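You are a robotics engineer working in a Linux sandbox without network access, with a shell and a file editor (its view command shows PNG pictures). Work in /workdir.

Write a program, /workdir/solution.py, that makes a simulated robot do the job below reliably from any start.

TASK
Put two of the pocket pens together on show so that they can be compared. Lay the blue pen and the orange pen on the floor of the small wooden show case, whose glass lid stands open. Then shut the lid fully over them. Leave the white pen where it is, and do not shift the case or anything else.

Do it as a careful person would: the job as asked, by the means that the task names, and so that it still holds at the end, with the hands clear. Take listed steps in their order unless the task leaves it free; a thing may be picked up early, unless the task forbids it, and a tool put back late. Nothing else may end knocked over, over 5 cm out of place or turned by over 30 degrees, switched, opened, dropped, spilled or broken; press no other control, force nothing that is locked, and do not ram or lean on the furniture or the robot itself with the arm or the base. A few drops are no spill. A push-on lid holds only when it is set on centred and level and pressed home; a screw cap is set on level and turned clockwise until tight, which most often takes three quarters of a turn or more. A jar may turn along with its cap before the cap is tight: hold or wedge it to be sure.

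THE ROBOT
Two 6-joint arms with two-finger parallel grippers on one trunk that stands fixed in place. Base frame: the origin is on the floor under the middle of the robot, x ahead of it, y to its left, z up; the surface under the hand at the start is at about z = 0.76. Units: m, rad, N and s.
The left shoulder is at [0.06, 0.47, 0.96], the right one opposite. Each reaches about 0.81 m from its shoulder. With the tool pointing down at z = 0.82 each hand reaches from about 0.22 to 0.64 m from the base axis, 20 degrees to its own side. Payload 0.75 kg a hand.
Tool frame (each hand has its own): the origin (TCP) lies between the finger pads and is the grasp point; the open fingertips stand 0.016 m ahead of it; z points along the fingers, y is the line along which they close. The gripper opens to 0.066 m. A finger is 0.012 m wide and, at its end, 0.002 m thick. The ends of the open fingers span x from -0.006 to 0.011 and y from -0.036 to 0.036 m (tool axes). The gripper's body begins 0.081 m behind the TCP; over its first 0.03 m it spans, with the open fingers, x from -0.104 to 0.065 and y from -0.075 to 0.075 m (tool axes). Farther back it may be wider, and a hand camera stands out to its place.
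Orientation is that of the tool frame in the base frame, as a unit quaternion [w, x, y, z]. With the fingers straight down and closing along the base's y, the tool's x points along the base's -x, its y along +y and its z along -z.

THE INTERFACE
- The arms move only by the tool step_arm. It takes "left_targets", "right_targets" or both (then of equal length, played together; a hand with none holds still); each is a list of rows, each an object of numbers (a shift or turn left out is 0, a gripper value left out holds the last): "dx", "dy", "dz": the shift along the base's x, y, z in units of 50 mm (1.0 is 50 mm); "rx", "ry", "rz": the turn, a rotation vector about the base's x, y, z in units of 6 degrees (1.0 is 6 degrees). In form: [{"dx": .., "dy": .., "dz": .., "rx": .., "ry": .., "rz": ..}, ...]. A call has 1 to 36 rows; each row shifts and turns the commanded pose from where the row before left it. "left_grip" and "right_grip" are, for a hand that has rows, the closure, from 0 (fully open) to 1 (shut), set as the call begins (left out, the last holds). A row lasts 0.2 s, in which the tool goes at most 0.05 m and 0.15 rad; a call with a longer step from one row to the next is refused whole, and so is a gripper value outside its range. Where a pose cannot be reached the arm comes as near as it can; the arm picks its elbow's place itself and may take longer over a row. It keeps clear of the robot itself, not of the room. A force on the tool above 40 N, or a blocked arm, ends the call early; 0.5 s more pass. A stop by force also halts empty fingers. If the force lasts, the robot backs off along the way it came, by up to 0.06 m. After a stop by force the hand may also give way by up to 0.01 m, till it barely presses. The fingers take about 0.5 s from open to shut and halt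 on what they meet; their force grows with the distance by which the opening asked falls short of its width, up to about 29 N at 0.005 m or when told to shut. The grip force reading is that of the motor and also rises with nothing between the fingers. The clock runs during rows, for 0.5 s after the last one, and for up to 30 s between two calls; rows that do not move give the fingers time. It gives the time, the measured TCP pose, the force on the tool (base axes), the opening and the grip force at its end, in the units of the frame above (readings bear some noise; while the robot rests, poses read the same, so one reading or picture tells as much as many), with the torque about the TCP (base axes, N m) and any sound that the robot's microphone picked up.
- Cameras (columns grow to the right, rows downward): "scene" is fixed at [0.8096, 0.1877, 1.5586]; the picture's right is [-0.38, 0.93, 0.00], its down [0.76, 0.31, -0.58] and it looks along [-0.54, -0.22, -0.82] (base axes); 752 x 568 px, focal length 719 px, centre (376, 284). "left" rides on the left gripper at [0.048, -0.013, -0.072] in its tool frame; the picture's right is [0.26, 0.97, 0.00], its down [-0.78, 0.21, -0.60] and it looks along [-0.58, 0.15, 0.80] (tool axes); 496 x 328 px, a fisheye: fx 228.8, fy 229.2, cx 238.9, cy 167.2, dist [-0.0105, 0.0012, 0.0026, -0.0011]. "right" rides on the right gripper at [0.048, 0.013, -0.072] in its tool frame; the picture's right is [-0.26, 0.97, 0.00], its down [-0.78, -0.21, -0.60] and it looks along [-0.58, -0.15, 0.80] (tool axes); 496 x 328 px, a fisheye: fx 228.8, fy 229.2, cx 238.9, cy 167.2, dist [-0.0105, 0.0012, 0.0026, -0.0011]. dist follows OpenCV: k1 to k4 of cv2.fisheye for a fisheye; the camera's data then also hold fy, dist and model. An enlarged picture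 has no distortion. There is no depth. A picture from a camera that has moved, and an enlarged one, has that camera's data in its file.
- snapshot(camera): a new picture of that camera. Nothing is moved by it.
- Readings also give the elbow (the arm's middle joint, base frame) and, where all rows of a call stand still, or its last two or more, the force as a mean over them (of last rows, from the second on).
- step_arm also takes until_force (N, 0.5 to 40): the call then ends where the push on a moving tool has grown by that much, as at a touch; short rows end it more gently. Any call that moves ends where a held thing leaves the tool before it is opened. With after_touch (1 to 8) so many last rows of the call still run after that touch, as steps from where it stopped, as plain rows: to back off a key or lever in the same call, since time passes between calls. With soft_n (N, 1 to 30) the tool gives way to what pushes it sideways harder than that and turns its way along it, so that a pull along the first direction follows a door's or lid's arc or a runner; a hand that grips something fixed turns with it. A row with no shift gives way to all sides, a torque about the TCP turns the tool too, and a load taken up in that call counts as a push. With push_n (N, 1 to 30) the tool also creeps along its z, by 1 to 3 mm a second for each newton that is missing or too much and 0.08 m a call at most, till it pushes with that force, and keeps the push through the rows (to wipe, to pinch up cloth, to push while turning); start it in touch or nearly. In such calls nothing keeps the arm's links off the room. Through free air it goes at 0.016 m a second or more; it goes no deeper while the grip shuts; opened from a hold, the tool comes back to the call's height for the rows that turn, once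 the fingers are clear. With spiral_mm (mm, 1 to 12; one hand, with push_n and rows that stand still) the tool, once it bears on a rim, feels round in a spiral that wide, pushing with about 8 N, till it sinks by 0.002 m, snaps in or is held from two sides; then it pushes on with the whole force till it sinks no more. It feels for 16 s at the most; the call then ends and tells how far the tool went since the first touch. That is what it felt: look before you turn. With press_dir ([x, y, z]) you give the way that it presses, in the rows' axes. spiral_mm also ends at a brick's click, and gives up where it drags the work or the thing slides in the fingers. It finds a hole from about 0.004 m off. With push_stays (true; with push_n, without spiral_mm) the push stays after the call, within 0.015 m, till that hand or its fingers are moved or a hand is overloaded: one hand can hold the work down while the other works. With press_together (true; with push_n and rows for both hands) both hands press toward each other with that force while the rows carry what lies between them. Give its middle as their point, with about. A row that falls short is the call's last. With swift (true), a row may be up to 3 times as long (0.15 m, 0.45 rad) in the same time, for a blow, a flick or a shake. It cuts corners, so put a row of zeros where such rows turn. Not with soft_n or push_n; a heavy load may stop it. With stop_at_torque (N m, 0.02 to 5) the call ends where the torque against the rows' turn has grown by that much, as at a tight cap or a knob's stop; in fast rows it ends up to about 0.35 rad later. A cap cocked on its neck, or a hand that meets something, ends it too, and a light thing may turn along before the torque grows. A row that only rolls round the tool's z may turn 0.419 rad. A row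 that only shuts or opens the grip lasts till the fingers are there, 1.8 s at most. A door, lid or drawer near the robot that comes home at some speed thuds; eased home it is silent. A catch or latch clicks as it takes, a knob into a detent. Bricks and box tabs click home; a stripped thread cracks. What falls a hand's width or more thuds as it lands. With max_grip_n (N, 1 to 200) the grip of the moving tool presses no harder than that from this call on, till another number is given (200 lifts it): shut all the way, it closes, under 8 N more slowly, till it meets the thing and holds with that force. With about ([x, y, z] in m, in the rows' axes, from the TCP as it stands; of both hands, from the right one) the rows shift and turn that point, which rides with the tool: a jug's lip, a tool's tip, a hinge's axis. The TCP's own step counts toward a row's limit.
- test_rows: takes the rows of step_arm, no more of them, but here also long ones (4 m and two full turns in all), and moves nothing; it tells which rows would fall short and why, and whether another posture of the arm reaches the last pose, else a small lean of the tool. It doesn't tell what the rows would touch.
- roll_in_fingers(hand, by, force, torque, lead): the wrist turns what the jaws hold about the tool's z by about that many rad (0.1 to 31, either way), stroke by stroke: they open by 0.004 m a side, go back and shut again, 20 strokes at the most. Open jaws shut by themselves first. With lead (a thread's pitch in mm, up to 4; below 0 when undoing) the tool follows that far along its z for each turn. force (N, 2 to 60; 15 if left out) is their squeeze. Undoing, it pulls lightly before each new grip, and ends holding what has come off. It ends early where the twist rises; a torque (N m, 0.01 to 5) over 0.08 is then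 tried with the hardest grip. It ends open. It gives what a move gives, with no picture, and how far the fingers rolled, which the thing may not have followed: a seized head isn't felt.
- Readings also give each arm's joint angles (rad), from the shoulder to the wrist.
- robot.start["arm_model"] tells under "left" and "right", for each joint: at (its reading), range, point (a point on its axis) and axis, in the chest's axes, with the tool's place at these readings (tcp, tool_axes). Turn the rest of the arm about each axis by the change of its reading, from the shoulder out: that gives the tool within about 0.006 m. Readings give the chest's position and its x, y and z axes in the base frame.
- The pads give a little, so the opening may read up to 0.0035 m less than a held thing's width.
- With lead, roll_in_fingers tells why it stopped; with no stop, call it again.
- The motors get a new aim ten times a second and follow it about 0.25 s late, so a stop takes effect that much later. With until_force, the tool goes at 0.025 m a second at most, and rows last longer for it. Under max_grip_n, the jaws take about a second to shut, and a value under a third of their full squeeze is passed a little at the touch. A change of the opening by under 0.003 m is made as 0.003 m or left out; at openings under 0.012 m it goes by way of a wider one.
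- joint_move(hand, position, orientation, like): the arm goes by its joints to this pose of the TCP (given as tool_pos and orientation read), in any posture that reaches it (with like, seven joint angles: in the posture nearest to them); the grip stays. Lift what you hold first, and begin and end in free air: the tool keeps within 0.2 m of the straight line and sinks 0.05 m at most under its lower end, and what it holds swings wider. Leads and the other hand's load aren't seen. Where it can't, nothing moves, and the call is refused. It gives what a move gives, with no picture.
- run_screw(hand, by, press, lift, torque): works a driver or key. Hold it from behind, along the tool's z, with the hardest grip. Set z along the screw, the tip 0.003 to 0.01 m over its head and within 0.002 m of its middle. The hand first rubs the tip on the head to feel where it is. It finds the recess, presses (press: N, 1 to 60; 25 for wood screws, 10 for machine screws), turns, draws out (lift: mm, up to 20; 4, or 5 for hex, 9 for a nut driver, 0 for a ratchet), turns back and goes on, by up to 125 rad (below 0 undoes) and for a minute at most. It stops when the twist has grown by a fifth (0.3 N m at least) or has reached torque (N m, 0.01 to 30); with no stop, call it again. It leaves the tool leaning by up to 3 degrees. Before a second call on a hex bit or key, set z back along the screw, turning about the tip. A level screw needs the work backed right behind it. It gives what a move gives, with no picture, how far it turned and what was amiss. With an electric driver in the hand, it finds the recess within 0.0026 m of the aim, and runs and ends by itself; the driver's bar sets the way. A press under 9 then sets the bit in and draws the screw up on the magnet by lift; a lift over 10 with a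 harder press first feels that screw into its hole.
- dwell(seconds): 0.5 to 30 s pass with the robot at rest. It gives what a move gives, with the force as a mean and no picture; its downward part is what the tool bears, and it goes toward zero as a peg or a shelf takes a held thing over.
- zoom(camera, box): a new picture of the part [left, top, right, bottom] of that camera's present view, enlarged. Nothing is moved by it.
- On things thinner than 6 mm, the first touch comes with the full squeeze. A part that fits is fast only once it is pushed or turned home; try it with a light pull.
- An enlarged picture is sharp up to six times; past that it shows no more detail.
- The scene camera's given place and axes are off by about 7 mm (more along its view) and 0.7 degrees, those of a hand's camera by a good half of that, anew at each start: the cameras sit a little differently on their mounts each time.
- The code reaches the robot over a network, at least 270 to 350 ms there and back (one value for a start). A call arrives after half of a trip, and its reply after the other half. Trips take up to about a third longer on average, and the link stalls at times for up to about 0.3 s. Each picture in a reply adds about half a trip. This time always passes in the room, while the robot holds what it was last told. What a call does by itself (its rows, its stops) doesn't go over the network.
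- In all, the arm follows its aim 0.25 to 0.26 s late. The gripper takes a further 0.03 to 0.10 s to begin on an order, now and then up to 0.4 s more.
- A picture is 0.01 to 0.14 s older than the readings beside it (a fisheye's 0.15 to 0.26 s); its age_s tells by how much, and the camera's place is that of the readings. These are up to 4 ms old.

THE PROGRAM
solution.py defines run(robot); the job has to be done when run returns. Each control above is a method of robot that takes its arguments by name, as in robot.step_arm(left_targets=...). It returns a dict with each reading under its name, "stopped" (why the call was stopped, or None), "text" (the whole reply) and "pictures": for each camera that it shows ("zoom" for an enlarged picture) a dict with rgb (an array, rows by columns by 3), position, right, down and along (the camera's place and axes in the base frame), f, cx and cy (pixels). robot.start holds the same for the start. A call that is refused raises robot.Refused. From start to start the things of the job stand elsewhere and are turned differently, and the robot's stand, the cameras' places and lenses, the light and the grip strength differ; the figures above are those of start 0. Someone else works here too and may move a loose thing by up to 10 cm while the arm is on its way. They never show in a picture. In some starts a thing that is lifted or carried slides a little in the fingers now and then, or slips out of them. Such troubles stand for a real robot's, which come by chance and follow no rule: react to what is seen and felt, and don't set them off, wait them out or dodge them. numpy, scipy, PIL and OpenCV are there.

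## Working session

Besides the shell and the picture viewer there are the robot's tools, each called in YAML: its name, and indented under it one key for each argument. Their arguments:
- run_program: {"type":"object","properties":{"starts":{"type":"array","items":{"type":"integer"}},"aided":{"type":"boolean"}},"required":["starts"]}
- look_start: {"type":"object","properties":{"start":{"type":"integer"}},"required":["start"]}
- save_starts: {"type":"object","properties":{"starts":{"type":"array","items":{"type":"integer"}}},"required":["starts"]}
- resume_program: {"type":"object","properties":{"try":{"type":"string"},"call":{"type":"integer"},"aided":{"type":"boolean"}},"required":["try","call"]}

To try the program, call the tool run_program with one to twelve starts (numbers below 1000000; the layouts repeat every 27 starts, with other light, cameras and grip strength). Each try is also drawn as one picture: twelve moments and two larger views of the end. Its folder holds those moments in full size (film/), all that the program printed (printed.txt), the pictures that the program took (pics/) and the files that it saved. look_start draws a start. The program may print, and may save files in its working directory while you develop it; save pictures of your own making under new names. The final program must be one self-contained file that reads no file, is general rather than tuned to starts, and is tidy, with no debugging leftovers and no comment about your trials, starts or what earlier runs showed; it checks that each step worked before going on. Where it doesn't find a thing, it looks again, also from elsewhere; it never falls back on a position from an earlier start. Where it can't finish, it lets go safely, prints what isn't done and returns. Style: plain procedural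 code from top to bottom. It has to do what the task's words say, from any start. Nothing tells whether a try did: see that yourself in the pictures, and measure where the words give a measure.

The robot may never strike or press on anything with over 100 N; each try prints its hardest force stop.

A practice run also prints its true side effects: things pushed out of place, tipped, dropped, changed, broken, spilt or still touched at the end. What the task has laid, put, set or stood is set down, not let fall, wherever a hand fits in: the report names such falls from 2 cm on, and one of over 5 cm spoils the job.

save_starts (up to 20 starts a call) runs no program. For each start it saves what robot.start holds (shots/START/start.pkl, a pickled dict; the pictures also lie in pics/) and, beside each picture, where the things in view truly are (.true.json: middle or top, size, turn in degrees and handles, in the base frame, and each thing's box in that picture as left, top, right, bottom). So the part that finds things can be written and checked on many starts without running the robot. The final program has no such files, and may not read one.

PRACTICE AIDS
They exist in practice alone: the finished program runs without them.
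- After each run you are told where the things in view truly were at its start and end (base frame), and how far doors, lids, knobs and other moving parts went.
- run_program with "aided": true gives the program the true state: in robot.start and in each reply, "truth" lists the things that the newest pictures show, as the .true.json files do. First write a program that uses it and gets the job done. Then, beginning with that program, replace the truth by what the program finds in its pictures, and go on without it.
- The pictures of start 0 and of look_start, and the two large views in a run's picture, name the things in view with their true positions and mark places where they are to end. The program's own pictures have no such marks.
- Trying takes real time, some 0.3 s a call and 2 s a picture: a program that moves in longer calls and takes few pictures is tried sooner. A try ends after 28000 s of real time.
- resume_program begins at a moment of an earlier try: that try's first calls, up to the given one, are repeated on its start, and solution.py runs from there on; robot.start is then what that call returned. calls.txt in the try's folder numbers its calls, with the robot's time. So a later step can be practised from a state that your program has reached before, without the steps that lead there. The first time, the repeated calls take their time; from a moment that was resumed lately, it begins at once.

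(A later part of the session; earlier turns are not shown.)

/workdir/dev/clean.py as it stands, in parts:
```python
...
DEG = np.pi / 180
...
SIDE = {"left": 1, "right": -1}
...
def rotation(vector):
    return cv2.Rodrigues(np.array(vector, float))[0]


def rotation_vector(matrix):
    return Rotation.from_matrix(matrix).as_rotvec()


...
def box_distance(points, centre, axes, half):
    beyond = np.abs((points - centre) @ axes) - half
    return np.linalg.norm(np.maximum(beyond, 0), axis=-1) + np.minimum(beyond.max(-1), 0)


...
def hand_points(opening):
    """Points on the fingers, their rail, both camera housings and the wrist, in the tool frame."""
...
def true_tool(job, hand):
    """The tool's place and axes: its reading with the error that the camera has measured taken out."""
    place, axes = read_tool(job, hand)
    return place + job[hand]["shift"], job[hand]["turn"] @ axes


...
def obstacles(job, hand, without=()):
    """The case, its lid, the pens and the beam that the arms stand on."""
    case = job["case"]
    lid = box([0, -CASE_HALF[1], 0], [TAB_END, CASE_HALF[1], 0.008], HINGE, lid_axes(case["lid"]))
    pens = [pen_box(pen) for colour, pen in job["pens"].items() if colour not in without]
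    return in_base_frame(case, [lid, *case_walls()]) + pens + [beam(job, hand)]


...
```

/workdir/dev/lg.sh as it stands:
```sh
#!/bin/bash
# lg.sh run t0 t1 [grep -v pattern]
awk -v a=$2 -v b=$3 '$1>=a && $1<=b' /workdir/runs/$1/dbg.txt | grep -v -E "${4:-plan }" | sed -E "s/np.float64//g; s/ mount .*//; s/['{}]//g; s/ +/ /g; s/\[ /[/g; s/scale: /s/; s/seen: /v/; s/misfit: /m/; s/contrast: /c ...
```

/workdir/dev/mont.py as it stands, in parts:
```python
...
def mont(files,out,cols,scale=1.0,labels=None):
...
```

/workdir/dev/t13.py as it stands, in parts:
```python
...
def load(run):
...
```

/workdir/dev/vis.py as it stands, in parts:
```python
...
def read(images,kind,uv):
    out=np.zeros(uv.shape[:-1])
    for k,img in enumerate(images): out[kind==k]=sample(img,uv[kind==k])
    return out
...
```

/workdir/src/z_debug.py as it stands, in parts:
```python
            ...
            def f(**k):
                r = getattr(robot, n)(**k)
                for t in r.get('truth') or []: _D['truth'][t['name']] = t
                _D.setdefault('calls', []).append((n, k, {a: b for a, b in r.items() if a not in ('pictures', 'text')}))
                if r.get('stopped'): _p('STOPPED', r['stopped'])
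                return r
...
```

```bash
cd /workdir; dev/lg.sh 016_start3 55 83 "case \[|view| find orange None|plan" | sed 's/likeness: /l/' | cut -c1-160; echo ...;  dev/lg.sh 016_start3 260 440 "view| find orange None|move . 1 .*op 0.0(29|30|66)|white" | sed 's/likeness: /l/' | cut -c1-150 | head -120
```

```text
 55.2 find blue [-2.3 36.9 5.5] 266 s0.86, v1.0, m0.04, c0.14, l0.17 true [-1. 44. 25. -95. 60.]
 63.1 move r 1 [458. -55.4 875. ] [90.1 10. -10. ] err [-3.9 0. -1.7] [0.7 -1.3 1.2] F [-17.6, -18.4, -1.6] op 0.066 
 63.1 calibrate True [6.6 -16.9 0.9] [-1.5 -0.2 1.9]
 63.1 find blue [3.3 60.8 11.1] 262 s1.34, v1.0, m0.04, c0.17, l0.13 true [-1. 44. 25. -95. 60.]
 63.1 perch [0.4 60.2 23.5]
 68.4 move r 1 [480.2 40.5 828.6] [81.8 30. -10. ] err [-3.4 -2.9 -1.9] [-0.2 -0.8 0.1] F [-16.1, -18.7, 3.0] op 0.03 
 69.7 move r 1 [480.2 40.5 828.6] [81.8 30. -10. ] err [1.6 -0.2 0.1] [-0.3 0.3 -0.1] F [-16.6, -17.2, 3.4] op 0.03 
 71.1 move r 1 [480.2 40.5 817. ] [81.8 30. -10. ] err [-0.2 0.2 1.2] [0.1 -0.1 0.3] F [-3.1, -4.1, 5.5] op 0.03 
 72.6 move r 1 [480.2 40.5 811.2] [81.8 30. -10. ] err [0.1 0.7 1.6] [0. 0.1 0.1] F [4.1, 3.6, 4.2] op 0.03 
 73.8 move r 1 [480.2 40.5 808.2] [81.8 30. -10. ] err [0. 0.4 0.3] [0.1 0.2 -0.1] F [4.1, 5.2, 5.2] op 0.03 
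 75.1 move r 1 [480.2 40.9 805.4] [81.9 30.2 -10.1] err [0. -0.2 1.6] [0. 0. 0.] F [4.7, 5.1, 7.2] op 0.03 
 76.3 move r 1 [480.2 40.7 804. ] [81.9 30.2 -10.1] err [0.4 0.5 3. ] [-0. 0.2 0. ] F [2.6, 2.4, 8.3] op 0.03 
 77.3 touch 4.4
 78.8 grip 0.0 26.1
 78.8 PRINT Trying again: the fingers missed the blue pen
 82.3 move r 1 [480.2 33.2 863.2] [81.6 31.2 -10.5] err [-1.5 0.7 -8.6] [0.3 -0.9 0.2] F [12.2, 14.1, -6.3] op 0.0211 
 82.3 find blue [3.6 38.9 5.5] 264 s0.8, v1.0, m0.08, c0.11, l0.04 true [4. 41. 24. -97. 60.]
...
 260.2 move l 1 [522.6 142.8 785. ] [-73.1 23.3 10.1] err [0.2 -0.2 0.3] [0.2 0.2 -0.1] F [-4.5, 2.9, 5.2] op 0.0096 
 261.4 move l 1 [522.6 142.8 781.3] [-73.1 23.3 10.1] err [2. -0.3 0.5] [0.2 0.2 0.9] F [4.1, -0.6, 5.2] op 0.0096 
 262.7 move l 1 [524.6 142.5 778.8] [-72.9 23.4 10.9] err [1. -0.5 0.2] [0. 0.2 0.5] F [0.2, 1.0, 9.0] op 0.0096 
 264.0 move l 1 [525.6 142. 776. ] [-72.9 23.7 11.4] err [2.3 -1.1 3.1] [0.3 0.3 0.8] F [-5.0, 2.7, 11.1] op 0.0096 
 265.2 move l 1 [527.9 140.9 776.1] [-72.6 24. 12.2] err [1.2 -0.6 3.1] [0.1 0.2 0.3] F [-10.7, 6.6, 14.6] op 0.0096 
 266.2 touch 2.7
 269.7 move l 1 [524.8 147.6 827.8] [-71.9 24.7 13.3] err [1.5 1.1 -2.3] [0. -0.3 -0.4] F [16.8, -9.7, -7.7] op 0.0205 
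 271.8 move l 1 [519.8 155.2 873.2] [-71.9 24.4 12.9] err [-2.3 0.6 -3. ] [-0.1 -0.5 -0.7] F [0.1, 0.0, -9.0] op 0.0205 
 271.8 find blue [62.7 98.4 5.5] 279 s0.76, v1.0, m0.15, c0.25, l0.23 true [51. 109. 19. -79. 119.]
 271.8 plan left blue 15.3 [-80.5 22. 20. ] 0.01
 271.8 plan right blue -237.3 [99.5 30. -20. ] 0.025
 271.8 plan left blue 15.3 [-80.5 22. 20. ] 0.01
 275.8 move l 1 [508. 142. 840.7] [-80.5 22. 20. ] err [0.9 -1.2 5.5] [-0. 0.6 0.4] F [4.2, -2.5, 5.9] op 0.0205 
 275.8 find blue [71. 91.9 5.5] 288 s1.34, v1.0, m0.1, c0.32, l0.37 true [51. 109. 19. -79. 119.]
 275.8 plan left blue 6.5 [-71.9 22. 20. ] 0.01
 278.7 move l 1 [507.9 129.2 840.7] [-71.9 22. 20. ] err [-1.8 0.8 -3. ] [-0.5 -0.3 0.3] F [-12.3, 9.1, 3.6] op 0.0205 
 278.7 find blue [66.4 107. 5.5] 110 s1.34, v1.0, m0.07, c0.32, l0.4 true [51. 109. 19. -79. 119.]
 278.7 plan left blue 10.9 [-69.7 30. 0. ] 0.025
 282.0 move l 1 [518.4 175.2 838.6] [-69.7 30. 0. ] err [1.3 0.7 0.8] [0.7 0. 0. ] F [-16.7, 5.7, 2.0] op 0.0205 
 282.0 find blue [66.4 108.2 5.5] 105 s1.14, v1.0, m0.12, c0.32, l0.45 true [51. 109. 19. -79. 119.]
 282.0 plan left blue 20.1 [-74.6 30. 0. ] 0.01
 288.2 find blue [66.7 85.1 5.5] 285 s1.34, v1.0, m0.16, c0.32, l0.31 true [51. 109. 19. -79. 119.]
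 288.2 PRINT Trying again: the blue pen has moved
 290.9 plan left blue 14.9 [-75.5 30. 20. ] 0.01
 290.9 plan right blue -239.1 [104.5 30. -20. ] 0.025
 290.9 case [491.9 -9.3 760. ] (array([9. , 6.1, 0. ]), (-5.1))
 296.3 calibrate True [-8.3 -26.7 -0.5] [-0.6 -1.2 10.1]
 296.3 find blue [38.6 124.7 11.1] 117 s1.12, v0.48, m0.26, c0.27, l0.21 true [51. 109. 19. -79. 119.]
 296.3 find orange [-87.2 84.3 11.1] 282 s1.08, v0.33, m0.21, c0.07, l-0.1 true [-47. -217. 5. -93. 0.]
 296.3 plan left blue 14.9 [-75.5 30. 20. ] 0.01
 300.2 move l 1 [505.7 136.4 836.6] [-75.5 30. 20. ] err [0.9 0.9 -0.2] [0.1 0.1 0. ] F [16.7, -10.3, -6.2] op 0.0657 
 300.2 find blue [60.3 104.9 5.5] 111 s1.34, v1.0, m0.12, c0.32, l0.35 true [51. 109. 19. -79. 119.]
 300.2 plan left blue 11.9 [-69. 30. 0.] 0.025
 303.4 move l 1 [511.4 172.7 838.6] [-69. 30. 0.] err [-2.7 0.7 -0.8] [0.3 -0. 0.3] F [-17.2, 5.6, 2.0] op 0.0657 
 303.4 find blue [63.6 99.6 5.5] 109 s1.34, v1.0, m0.2, c0.32, l0.27 true [51. 109. 19. -79. 119.]
 303.4 plan left blue 9.9 [-71.2 30. 0. ] 0.025
 309.6 find blue [53.3 99.4 5.5] 107 s1.34, v1.0, m0.13, c0.32, l0.34 true [51. 109. 19. -79. 119.]
 312.8 find blue [54.8 99.6 5.5] 108 s1.34, v1.0, m0.14, c0.32, l0.33 true [51. 109. 19. -79. 119.]
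 322.6 touch 1.9
 324.1 grip 0.0095 32.9
 324.1 picked [532.2 108.6 781.4] [-73.3 30.1 0.8]
 325.9 move l 1 [532.2 108.6 819.4] [-73.3 30.1 0.8] err [1. 0.6 -6.6] [0.2 -0.3 -0. ] F [-1.4, 1.2, -8.9] op 0.0095 
 327.2 move l 1 [532.2 108.6 819.4] [-73.3 30.1 0.8] err [-1. 0.1 -0.1] [-0.2 -0.2 -0.4] F [6.8, -4.3, -8.2] op 0.0095 
 327.2 case [492.2 -9. 760. ] (array([9.3, 6.3, 0. ]), (-5.2))
 327.2 hold 2.8 -1.0 est [50.3 117.6 46.8] true [53. 110. 59. -81. 139.]
 331.9 move l 1 [462.9 -8.6 816. ] [-89.9 30.1 0. ] err [1.4 1.7 3.5] [0. 0.4 0.2] F [-20.3, 16.3, 2.3] op 0.0095 
 333.2 move l 1 [462.9 -8.6 816. ] [-89.9 30.1 0. ] err [-0.7 1.1 0.4] [-0.2 -0.2 0.1] F [-18.3, 14.9, 2.6] op 0.0095 
 333.2 case [492.3 -8.8 760. ] (array([9.4, 6.5, 0. ]), (-5.2))
 333.2 hold 0.8 -1.0 est [-20.8 3.1 43.9] true [-21. -7. 55. -96. 141.]
 336.7 move l 1 [462.9 -10.6 804.4] [-89.9 30.1 0. ] err [0.1 -0.7 0.5] [0.3 0. -0.1] F [-19.4, 17.2, 3.4] op 0.0095 
 338.1 move l 1 [462.9 -10.6 795.3] [-89.9 30.1 0. ] err [0.4 -0.9 0.6] [-0. 0.2 0.4] F [1.3, -1.5, 5.1] op 0.0095 
 339.4 move l 1 [462.9 -10.6 790.4] [-89.9 30.1 0. ] err [0.7 1.7 -1.4] [0. 0. -0.1] F [-13.3, 11.3, 5.2] op 0.0095 
 340.6 move l 1 [463.6 -8.9 786. ] [-89.8 30.1 -0.1] err [-0.4 0.1 0.3] [-0. 0. -0.2] F [-16.2, 12.7, 5.6] op 0.0095 
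 341.9 move l 1 [463.2 -8.8 783.3] [-89.9 30.2 -0.2] err [0.5 -0.8 2.8] [0. 0.1 0.1] F [-19.4, 15.7, 6.7] op 0.0094 
 343.1 move l 1 [463.7 -9.6 783.1] [-89.9 30.2 -0.1] err [2.8 -1.8 2.8] [0.1 0.3 0.8] F [5.5, -3.0, 6.6] op 0.0094 
 344.4 move l 1 [466.5 -11.4 782.9] [-89.7 30.6 0.6] err [1.2 -1.1 3.1] [0.7 0.6 0.3] F [5.9, -4.1, 7.7] op 0.0094 
 345.6 move l 1 [467.7 -12.5 783. ] [-89.1 31.1 0.9] err [1. -1.4 3. ] [-0.1 0.5 0.2] F [-3.8, 4.7, 10.3] op 0.0094 
 346.7 touch 2.4
 350.2 move l 1 [469.1 -4.1 833.7] [-88.8 31.9 1.3] err [2.3 -0.9 -1.9] [0.2 0.2 -0. ] F [22.5, -18.0, -6.8] op 0.0215 
 350.2 case [492.5 -8.9 760. ] (array([9.6, 6.4, 0. ]), (-5.2))
 353.6 move l 1 [457.8 24.6 875. ] [-89.9 10. 10. ] err [-0.5 -0.3 -0.7] [-1.2 -0.1 -0.1] F [17.0, -16.2, -3.5] op 0.0215 
 355.0 calibrate True [-9.7 -25.8 -0.1] [-0.5 -1.3 10.5]
 355.0 find blue [-12.4 -13.8 11.1] 274 s1.06, v1.0, m0.04, c0.21, l0.35 true [-14. -9. 14. -92. 177.]
 355.0 find orange [-75.6 75.9 11.1] 259 s0.94, v0.46, m0.18, c0.08, l-0.04 true [-48. -217. 5. -93. 0.]
 355.0 plan left orange -240.8 [-93.3 30. 20. ] 0.025
 355.0 plan right orange 15.5 [86.7 15. 0. ] 0.01
 362.0 move l 2 [320. 370. 1020.] [0. 0. 0.] err [1.8 -3.3 -1.1] [-0.1 1. 2.2] F [13.3, -4.7, 2.3] op 0.0657 
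 362.0 case [492.3 -9.1 760. ] (array([9.4, 6.2, 0. ]), (-5.3))
 367.7 calibrate True [0.7 -25.9 0.9] [-1.6 -0.4 7.2]
 367.7 find blue [-12.9 -9. 11.1] 274 s1.0, v1.0, m0.03, c0.24, l0.44 true [-14. -9. 14. -92. 177.]
 367.7 plan right orange 15.5 [86.7 15. 0. ] 0.01
 372.9 find orange [-43.9 -219.1 5.5] 271 s1.02, v1.0, m0.06, c0.24, l0.41 true [-48. -217. 5. -93. 0.]
 372.9 plan right orange 15.4 [90.9 15. 0. ] 0.01
 377.9 move r 1 [438.9 -246.9 803.9] [90.9 15. 0. ] err [-1.5 -2.3 -4. ] [0.3 -0.2 0.5] F [-13.4, -6.9, 3.3] op 0.03 
 379.2 move r 1 [438.9 -246.9 803.9] [90.9 15. 0. ] err [3.1 2.2 2.6] [-0.2 0.2 -0.3] F [-0.8, -0.5, -7.6] op 0.03 
 380.4 move r 1 [438.9 -246.9 803.9] [90.9 15. 0. ] err [2.4 0.6 1.9] [0. 0.5 -0.1] F [16.0, 8.8, -5.8] op 0.03 
 381.7 move r 1 [438.9 -246.9 803.9] [90.9 15. 0. ] err [-1.1 0.1 0.3] [0. -0.3 -0.3] F [14.5, 7.1, -6.9] op 0.03 
 381.7 find orange [-41.9 -219.2 5.5] 271 s1.04, v1.0, m0.02, c0.22, l0.4 true [-48. -217. 5. -93. 0.]
 384.1 move r 1 [440.6 -247.8 792.3] [91. 15. 0.] err [-2.7 -1.2 -2.3] [0.1 -0.4 0.3] F [-8.0, -3.9, 5.2] op 0.03 
 385.5 move r 1 [440.6 -247.8 784.5] [91. 15. 0.] err [-0.8 -0.4 -2.6] [0.1 -0. 0.3] F [-5.2, -3.3, 4.8] op 0.03 
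 387.8 touch 2.2
 389.3 grip 0.0109 33.2
 389.3 picked [441.3 -248. 780.1] [91.1 15.5 0. ]
 391.1 move r 1 [441.3 -248. 818.1] [91.1 15.5 0. ] err [-3.1 -0.4 -3.8] [0.2 -0. 0.5] F [-1.3, 0.1, -9.9] op 0.0109 
 392.4 move r 1 [441.3 -248. 818.1] [91.1 15.5 0. ] err [-0.1 -0.6 0.6] [-0.1 -0.1 0. ] F [-2.8, -0.4, -9.5] op 0.0109 
 392.4 case [492.3 -9.1 760. ] (array([9.4, 6.2, 0. ]), (-5.3))
 392.4 hold 10.1 -1.0 est [-41.9 -222.6 46.3] true [-47. -218. 45. -94. 1.]
 398.4 move r 2 [500.4 -26.8 817.6] [90.1 15.5 -25. ] err [-1. -4. -0.4] [0.8 -1.4 0.1] F [-16.5, -21.7, 3.3] op 0.0108 
 399.6 move r 1 [500.4 -26.8 817.6] [90.1 15.5 -25. ] err [1.5 2.6 0.6] [0. 0.3 -0.2] F [-3.9, -5.1, 3.6] op 0.0108 
 400.9 move r 1 [500.4 -26.8 817.6] [90.1 15.5 -25. ] err [1.3 2.2 0.5] [-0.2 0.3 -0.1] F [14.1, 16.9, -7.4] op 0.0108 
 402.1 move r 1 [500.4 -26.8 817.6] [90.1 15.5 -25. ] err [0.1 -0.2 -1.2] [-0.1 -0. 0.1] F [18.4, 23.5, -6.0] op 0.0108 
 402.1 case [539.6 112.7 760. ] (array([56.7, 128. , 0. ]), (-11.6))
 402.1 PRINT Trying again: the case has been moved
 404.7 move r 1 [500.5 -27. 818.1] [90. 15.4 -24.9] err [-1. -1.4 -1.8] [0.2 -0.5 0.2] F [1.3, 2.0, -8.5] op 0.0108 
 408.8 move r 1 [441.3 -248. 818.1] [91.1 15.5 0. ] err [1.2 4.3 4.7] [-0.8 1.6 -0.5] F [15.2, 7.8, -7.3] op 0.0108 
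 410.0 move r 1 [441.3 -248. 818.1] [91.1 15.5 0. ] err [-1.5 -1.1 -2.9] [-0.1 -0.4 0.6] F [-13.7, -6.5, 1.5] op 0.0108 
 411.3 move r 1 [441.3 -248. 818.1] [91.1 15.5 0. ] err [0.9 -0.2 1.5] [0.2 0.1 -0.1] F [8.2, 4.3, -6.2] op 0.0108 
 412.9 move r 1 [442.2 -248.2 807.6] [91.3 15.6 -0.1] err [0.9 -0.2 -1.4] [-0.1 -0. 0.2] F [1.3, 0.7, 5.2] op 0.0108 
 414.6 move r 1 [442.2 -248.2 794.2] [91.3 15.6 -0.1] err [-1.2 -1.1 -1.3] [-0.3 -0. 0. ] F [5.4, 2.2, 6.7] op 0.0108 
 416.0 move r 1 [442.2 -248.2 785.5] [91.3 15.6 -0.1] err [-0.8 -0.8 0.1] [0.1 -0.1 -0.1] F [-8.2, -5.1, 5.2] op 0.0101 
 417.3 move r 1 [442.2 -248.2 781.5] [91.3 15.6 -0.1] err [-0.6 -0.5 0.9] [0.1 -0.1 0.1] F [-12.0, -6.7, 7.2] op 0.0101 
 418.5 move r 1 [441.6 -248.7 779.4] [91.4 15.5 -0. ] err [1.8 1.1 2.7] [-0.1 0.4 -0.2] F [-6.1, -3.3, 11.7] op 0.0101 
 419.6 touch 5.6
 423.1 move r 1 [443.6 -254.1 831.5] [91.3 15.6 -0.4] err [1.4 -0.4 0.4] [-0.5 0.4 0. ] F [-2.3, -0.1, -9.5] op 0.0212 
 423.1 find orange [-95.2 -342.6 5.5] 266 s1.0, v1.0, m0.14, c0.25, l0.35 true [-96. -338. 5. -94. 0.]
 423.1 plan left orange -233.6 [-93.9 30. 20. ] 0.025
 423.1 plan right orange -197.4 [86.1 30. 0. ] 0.01
 423.1 case [539.7 112.7 760. ] (array([0. , -0.1, 0. ]), (0.0))
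 432.1 move r 1 [507.2 78.5 875. ] [78.5 35. -35. ] err [4.3 -0.3 0.1] [1.3 -1.8 -0.8] F [-17.4, -28.3, 2.0] op 0.0212 
 433.5 calibrate True [5.2 -14.9 0.7] [-1.9 -1. 2. ]
 433.5 find blue [-15.3 -16.2 11.1] 264 s1.16, v0.71, m0.0, c0.22, l0.36 true [-16. -9. 14. -98. 177.]
 433.5 perch [-27.8 -66.3 23.5]
 433.5 plan left blue -4.4 [-96. 30. 0.] 0.01
 433.5 plan right blue -196.1 [84. 30. -20.] 0.01
```

```bash
cd /workdir; cat > dev/t33.py <<'E'
"""replay one call's rows and report the true clearance of hand parts from the lid and walls"""
import pickle,sys,numpy as np
exec(open('dev/clean.py').read()); np.set_printoptions(precision=1,suppress=True,linewidth=200)
run,t=sys.argv[1],float(sys.argv[2]); st,calls=pickle.load(open(f'runs/{run}/calls.pkl','rb')); V=pickle.load(open(f'runs/{run}/views.pkl','rb'))
i=min(range(len(calls)),key=lambda i:abs(calls[i][2]['t']-t)+(calls[i][0]!='step_arm')); n,k,r=calls[i]; p=calls[i-1][2]
hand=[h for h in SIDE if h+'_targets' in k][0]; d=[v for v in V if v['reply']['t']<=p['t']+.01 and v['hand']==hand][-1]; arm=d['arm']; case=d['case']
print('case',case['origin']*1000,'shift',arm['shift']*1000,rotation_vector(arm['turn'])/DEG, {x['name']:x['centre'] for x in p.get('truth',[]) if 'case' in x['name']})
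job={'reply':p,hand:arm,'case':case,'pens':d['pens']}; place,axes=true_tool(job,hand); P=hand_points(p[hand+'_opening']); B=obstacles(job,hand)
for row in k[hand+'_targets']:
    place=place+np.array([row['dx'],row['dy'],row['dz']])*.05; axes=rotation(np.array([row['rx'],row['ry'],row['rz']])*6*DEG)@axes
    W=place+P@axes.T; dl=box_distance(W,*B[0]); dw=min(box_distance(W,*b).min() for b in B[1:5])
    print((place-case['origin'])*1000,Rotation.from_matrix(axes*[-1,1,-1]).as_euler('ZXY')/DEG,'lid',round(dl.min()*1000,1),P[dl.argmin()]*1000,'walls',round(dw*1000,1))
E
python3 dev/t33.py 016_start3 398.4; ls runs/016_start3/pics | wc -l; grep -n -E " (39[0-9]|40[0-3])\.[0-9]" runs/016_start3/calls.txt | cut -c1-100 | head
```

```text
146
234:234 391.1 s step_arm
235:235 392.4 s step_arm
236:236 392.7 s snapshot
237:237 394.0 s snapshot
238:238 398.4 s step_arm
239:239 399.6 s step_arm
240:240 400.9 s step_arm
241:241 402.1 s step_arm
242:242 402.5 s snapshotTraceback (most recent call last):
  File "/workdir/dev/t33.py", line 5, in <module>
    i=min(range(len(calls)),key=lambda i:abs(calls[i][2]['t']-t)+(calls[i][0]!='step_arm')); n,k,r=calls[i]; p=calls[i-1][2]
  File "/workdir/dev/t33.py", line 5, in <lambda>
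    i=min(range(len(calls)),key=lambda i:abs(calls[i][2]['t']-t)+(calls[i][0]!='step_arm')); n,k,r=calls[i]; p=calls[i-1][2]
                                             ~~~~~~~~~~~^^^^^
KeyError: 't'
```

```bash
cd /workdir; sed -i "s/^i=min(range(len(calls))/calls=[c for c in calls if c[0]=='step_arm']; i=min(range(len(calls))/" dev/t33.py; python3 dev/t33.py 016_start3 398.4;  cat > dev/t32.py <<'E'
import sys,glob,cv2; sys.path.insert(0,'dev'); from mont import mont
from PIL import Image; import numpy as np
fs=[glob.glob(f'runs/{sys.argv[1]}/pics/{int(i):03d}_*.png')[0] for i in sys.argv[3:]]
mont([np.array(Image.open(f).convert('RGB').resize((660,480))) for f in fs],'dev/m1.png',int(sys.argv[2]),1.0,[f[-16:] for f in fs])
E
python3 dev/t32.py 016_start3 2 236 242
```

```text
Traceback (most recent call last):
  File "/workdir/dev/t33.py", line 7, in <module>
    print('case',case['origin']*1000,'shift',arm['shift']*1000,rotation_vector(arm['turn'])/DEG, {x['name']:x['centre'] for x in p.get('truth',[]) if 'case' in x['name']})
                                                                                                            ~^^^^^^^^^^
KeyError: 'centre'
Traceback (most recent call last):
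  File "/workdir/dev/t32.py", line 3, in <module>
    fs=[glob.glob(f'runs/{sys.argv[1]}/pics/{int(i):03d}_*.png')[0] for i in sys.argv[3:]]
        ~~~~~~~~~~~~~~~~~~~~~~~~~~~~~~~~~~~~~~~~~~~~~~~~~~~~~~~~^^^
IndexError: list index out of range
```

View /workdir/dev/m1.png

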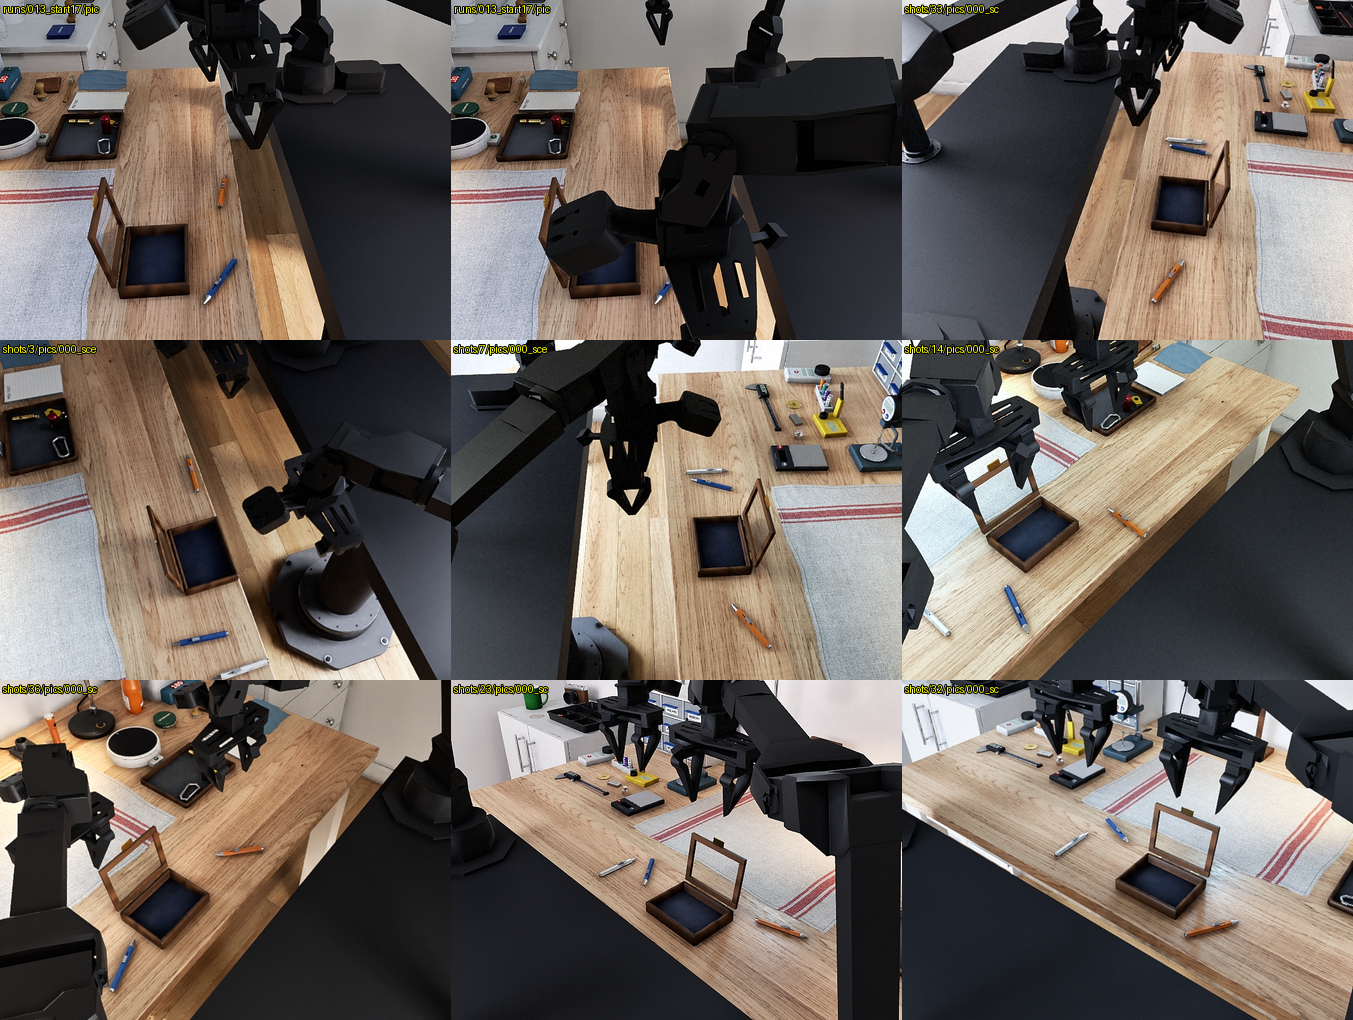

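```bash
cd /workdir; sed -i "s/x\['centre'\] for x/x.get('centre') for x/" dev/t33.py; python3 dev/t33.py 016_start3 398.4; ls runs/016_start3/pics | grep png | tail -25 | tr '\n' ' '; ls runs/016_start3/film
```

```text
case [482.9 -15.3 760. ] shift [  0.7 -25.9   0.9] [-1.6 -0.4  7.2] {'show case floor': None, 'show case lid': [0.558, -0.001, 0.843], 'show case': [0.488, 0.006, 0.773]}
[ -43.4 -218.6   39.5] [ 91.1   0.8 -14.1] lid 118.8 [-104.  -22.  -88.] walls 138.3
[ -39.3 -203.3   40. ] [ 91.1  -0.5 -13.9] lid 109.5 [-104.  -22.  -88.] walls 123.2
[ -35.1 -188.    40.4] [ 91.   -1.7 -13.8] lid 101.7 [-104.  -22.  -88.] walls 108.1
[ -31.  -172.7   40.9] [ 90.9  -3.  -13.6] lid 95.9 [-104.  -22.  -88.] walls 93.1
[ -26.8 -157.4   41.4] [ 90.9  -4.2 -13.4] lid 81.8 [-27. -75. -77.] walls 78.1
[ -22.7 -142.1   41.9] [ 90.9  -5.5 -13.3] lid 67.0 [-27. -75. -77.] walls 63.1
[ -19.2 -127.2   42.1] [ 90.9  -6.6 -13. ] lid 53.0 [-27. -75. -77.] walls 48.5
[ -15.  -111.9   42.6] [ 90.8  -7.8 -12.8] lid 39.8 [-27. -75. -77.] walls 33.4
[-10.9 -96.6  43.1] [ 90.8  -9.1 -12.6] lid 28.9 [-27. -75. -77.] walls 18.3
[ -6.7 -81.3  43.6] [ 90.7 -10.3 -12.5] lid 23.9 [-27. -75. -77.] walls 4.1
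[ -2.7 -67.2  44.1] [ 90.7 -13.  -12.3] lid 23.6 [-13.5 -75.  -77. ] walls 1.3
[  0.7 -53.5  44.4] [ 90.6 -15.5 -12. ] lid 23.4 [  0. -75. -77.] walls 7.8
[  4.1 -39.8  44.6] [ 90.6 -18.  -11.6] lid 23.1 [ 13.5 -75.  -77. ] walls 19.0
[  7.1 -26.8  44.4] [ 90.6 -20.4 -11.1] lid 22.9 [ 27. -75. -77.] walls 26.8
[ 10.5 -13.2  44.6] [ 90.7 -22.9 -10.8] lid 24.0 [ 27. -75. -77.] walls 23.3
[ 10.5 -13.2  44.6] [ 90.7 -22.9 -10.8] lid 24.0 [ 27. -75. -77.] walls 23.3
250_right.png 252_right.png 259_right.png 267_scene.png 268_right.png 273_scene.png 286_scene.png 287_scene.png 290_right.png 292_scene.png 294_left.png 296_left.png 300_left.png 309_scene.png 310_left.png 312_scene.png 313_left.png 324_scene.png 327_left.png 329_scene.png 331_right.png 333_scene.png 335_left.png 337_scene.png 339_right.png 00_0s.png
01_39s.png
02_74s.png
03_98s.png
04_142s.png
05_206s.png
06_292s.png
07_350s.png
08_402s.png
09_441s.png
10_485s.png
11_539s.png
```

```bash
cd /workdir; cat > dev/t34.py <<'E'
import pickle,sys,numpy as np
run,a,b,name=sys.argv[1],float(sys.argv[2]),float(sys.argv[3]),sys.argv[4]; st,calls=pickle.load(open(f'runs/{run}/calls.pkl','rb')); t=0
for i,(n,k,r) in enumerate(calls):
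    t=r.get('t',t)
    if a<=t<=b:
        T={x['name']:x for x in r.get('truth') or []}; h=[h for h in('left','right') if h+'_targets' in k]
        print(i+1,t,n,k.get('camera') or '',r.get(h[0]+'_tool_pos') if h else '',r.get(h[0]+'_opening') if h else '',[(q[:6],T[q]['centre'],T[q]['yaw'],T[q].get('tilt')) for q in(name+' slider pen','show case') if q in T])
E
python3 dev/t34.py 016_start3 389 424 orange; ls runs/016_start3/pics | grep png | grep -E "^2[34]"
```

```text
233 389.3 step_arm  [0.4406, -0.2221, 0.7792] 0.0109 [('orange', [0.439, -0.211, 0.766], -94.0, 1), ('show c', [0.488, 0.006, 0.773], -95.0, 0)]
234 391.1 step_arm  [0.4375, -0.2225, 0.8134] 0.0109 [('orange', [0.437, -0.212, 0.8], -94.0, 2), ('show c', [0.488, 0.006, 0.773], -95.0, 0)]
235 392.4 step_arm  [0.4405, -0.2227, 0.8178] 0.0109 [('orange', [0.44, -0.212, 0.804], -94.0, 1), ('show c', [0.488, 0.006, 0.773], -95.0, 0)]
236 392.4 snapshot scene   [('orange', [0.44, -0.212, 0.804], -94.0, 1), ('show c', [0.488, 0.006, 0.773], -95.0, 0)]
237 392.4 snapshot right   [('orange', [0.441, -0.212, 0.805], -94.0, 1), ('show c', [0.488, 0.006, 0.773], -95.0, 0)]
238 398.4 step_arm  [0.4987, -0.0049, 0.8163] 0.0108 [('orange', [0.507, 0.005, 0.802], -100.0, 23), ('show c', [0.533, 0.123, 0.773], -101.0, 0)]
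239 399.6 step_arm  [0.5012, 0.0017, 0.8173] 0.0108 [('orange', [0.51, 0.013, 0.804], -101.0, 22), ('show c', [0.535, 0.127, 0.773], -102.0, 0)]
240 400.9 step_arm  [0.501, 0.0013, 0.8172] 0.0108 [('orange', [0.509, 0.012, 0.803], -101.0, 22), ('show c', [0.535, 0.127, 0.773], -102.0, 0)]
241 402.1 step_arm  [0.4998, -0.0011, 0.8155] 0.0108 [('orange', [0.508, 0.01, 0.802], -101.0, 22), ('show c', [0.535, 0.127, 0.773], -102.0, 0)]
242 402.1 snapshot scene   [('orange', [0.508, 0.009, 0.802], -101.0, 22), ('show c', [0.535, 0.127, 0.773], -102.0, 0)]
243 404.7 step_arm  [0.4988, -0.0025, 0.8154] 0.0108 [('orange', [0.507, 0.008, 0.801], -101.0, 22), ('show c', [0.535, 0.127, 0.773], -102.0, 0)]
244 408.8 step_arm  [0.4418, -0.2178, 0.8219] 0.0108 [('orange', [0.441, -0.207, 0.805], -95.0, 12), ('show c', [0.535, 0.127, 0.773], -102.0, 0)]
245 410.0 step_arm  [0.4391, -0.2232, 0.8143] 0.0108 [('orange', [0.438, -0.213, 0.798], -94.0, 15), ('show c', [0.535, 0.127, 0.773], -102.0, 0)]
246 411.3 step_arm  [0.4415, -0.2223, 0.8187] 0.0108 [('orange', [0.441, -0.212, 0.802], -94.0, 14), ('show c', [0.535, 0.127, 0.773], -102.0, 0)]
247 412.9 step_arm  [0.4424, -0.2225, 0.8053] 0.0108 [('orange', [0.441, -0.212, 0.789], -94.0, 14), ('show c', [0.535, 0.127, 0.773], -102.0, 0)]
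248 414.6 step_arm  [0.4403, -0.2234, 0.792] 0.0108 [('orange', [0.439, -0.213, 0.776], -94.0, 14), ('show c', [0.535, 0.127, 0.773], -102.0, 0)]
249 416.0 step_arm  [0.4407, -0.2231, 0.7847] 0.0101 [('orange', [0.439, -0.212, 0.769], -93.0, 24), ('show c', [0.535, 0.127, 0.773], -102.0, 0)]
250 417.3 step_arm  [0.4409, -0.2228, 0.7815] 0.0101 [('orange', [0.44, -0.212, 0.766], -93.0, 22), ('show c', [0.535, 0.127, 0.773], -102.0, 0)]
251 418.5 step_arm  [0.4427, -0.2217, 0.7812] 0.0101 [('orange', [0.441, -0.211, 0.766], -94.0, 22), ('show c', [0.535, 0.127, 0.773], -102.0, 0)]
252 419.6 step_arm  [0.4429, -0.2216, 0.7814] 0.0101 [('orange', [0.442, -0.211, 0.766], -94.0, 22), ('show c', [0.535, 0.127, 0.773], -102.0, 0)]
253 421.1 step_arm  [0.4429, -0.2228, 0.7813] 0.0212 [('orange', [0.439, -0.211, 0.765], -94.0, 0), ('show c', [0.535, 0.127, 0.773], -102.0, 0)]
254 423.1 step_arm  [0.4443, -0.2286, 0.831] 0.0212 [('orange', [0.439, -0.211, 0.765], -94.0, 0), ('show c', [0.535, 0.127, 0.773], -102.0, 0)]
255 423.1 snapshot scene   [('orange', [0.439, -0.211, 0.765], -94.0, 0), ('show c', [0.535, 0.127, 0.773], -102.0, 0)]
256 423.1 snapshot scene   [('orange', [0.439, -0.211, 0.765], -94.0, 0), ('show c', [0.535, 0.127, 0.773], -102.0, 0)]
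230_scene.png
231_left.png
243_scene.png
246_left.png
248_scene.png
```

```bash
cd /workdir; cat > dev/t35.py <<'E'
import re,glob,sys,numpy as np
for run in sorted(sum([glob.glob('runs/'+a+'*') for a in sys.argv[1:]],[])):
    try: L=[l for l in open(run+'/dbg.txt') if ' case ' in l[:14]]
    except: continue
    D=[]
    for l in L:
        m=re.search(r'array\(\[(.*?)\]\), (?:np.float64\()?(-?[\d.]+)',l)
        if m: D.append([float(x) for x in m.group(1).split(',')][:2]+[float(m.group(2))])
    if D: D=np.array(D); print(run[5:],len(L),'none',sum('None None' in l for l in L),'max',np.hypot(*D[:,:2].T).max().round(1),np.abs(D[:,2]).max(),end=' | ')
E
python3 dev/t35.py 010 011 013 015 016
```

```text
011_start10 10 none 0 max 0.4 0.2 | 011_start12 11 none 0 max 5.1 0.2 | 011_start14 14 none 2 max 0.7 0.8 | 011_start24 10 none 0 max 0.3 0.1 | 011_start5 10 none 0 max 1.0 0.4 | 011_start9 14 none 0 max 1.5 0.8 | 013_start12 14 none 0 max 10.0 1.0 | 013_start15 26 none 0 max 0.2 0.2 | 013_start16 13 none 0 max 1.4 0.4 | 013_start17 18 none 1 max 15.4 5.6 | 013_start18 24 none 0 max 2.6 0.2 | 013_start20 12 none 0 max 0.9 1.4 | 015_start12 3 none 0 max 0.3 0.3 | 015_start15 3 none 0 max 0.0 0.1 | 015_start17 9 none 0 max 0.3 0.1 | 015_start3 3 none 0 max 0.0 0.0 | 015_start36 7 none 2 max 0.2 0.1 | 016_start12 12 none 0 max 1.1 0.2 | 016_start15 11 none 1 max 1.5 0.3 | 016_start3 22 none 0 max 140.0 11.6 | 016_start33 10 none 1 max 4.2 0.7 | 016_start36 12 none 3 max 0.9 0.2 | 
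```

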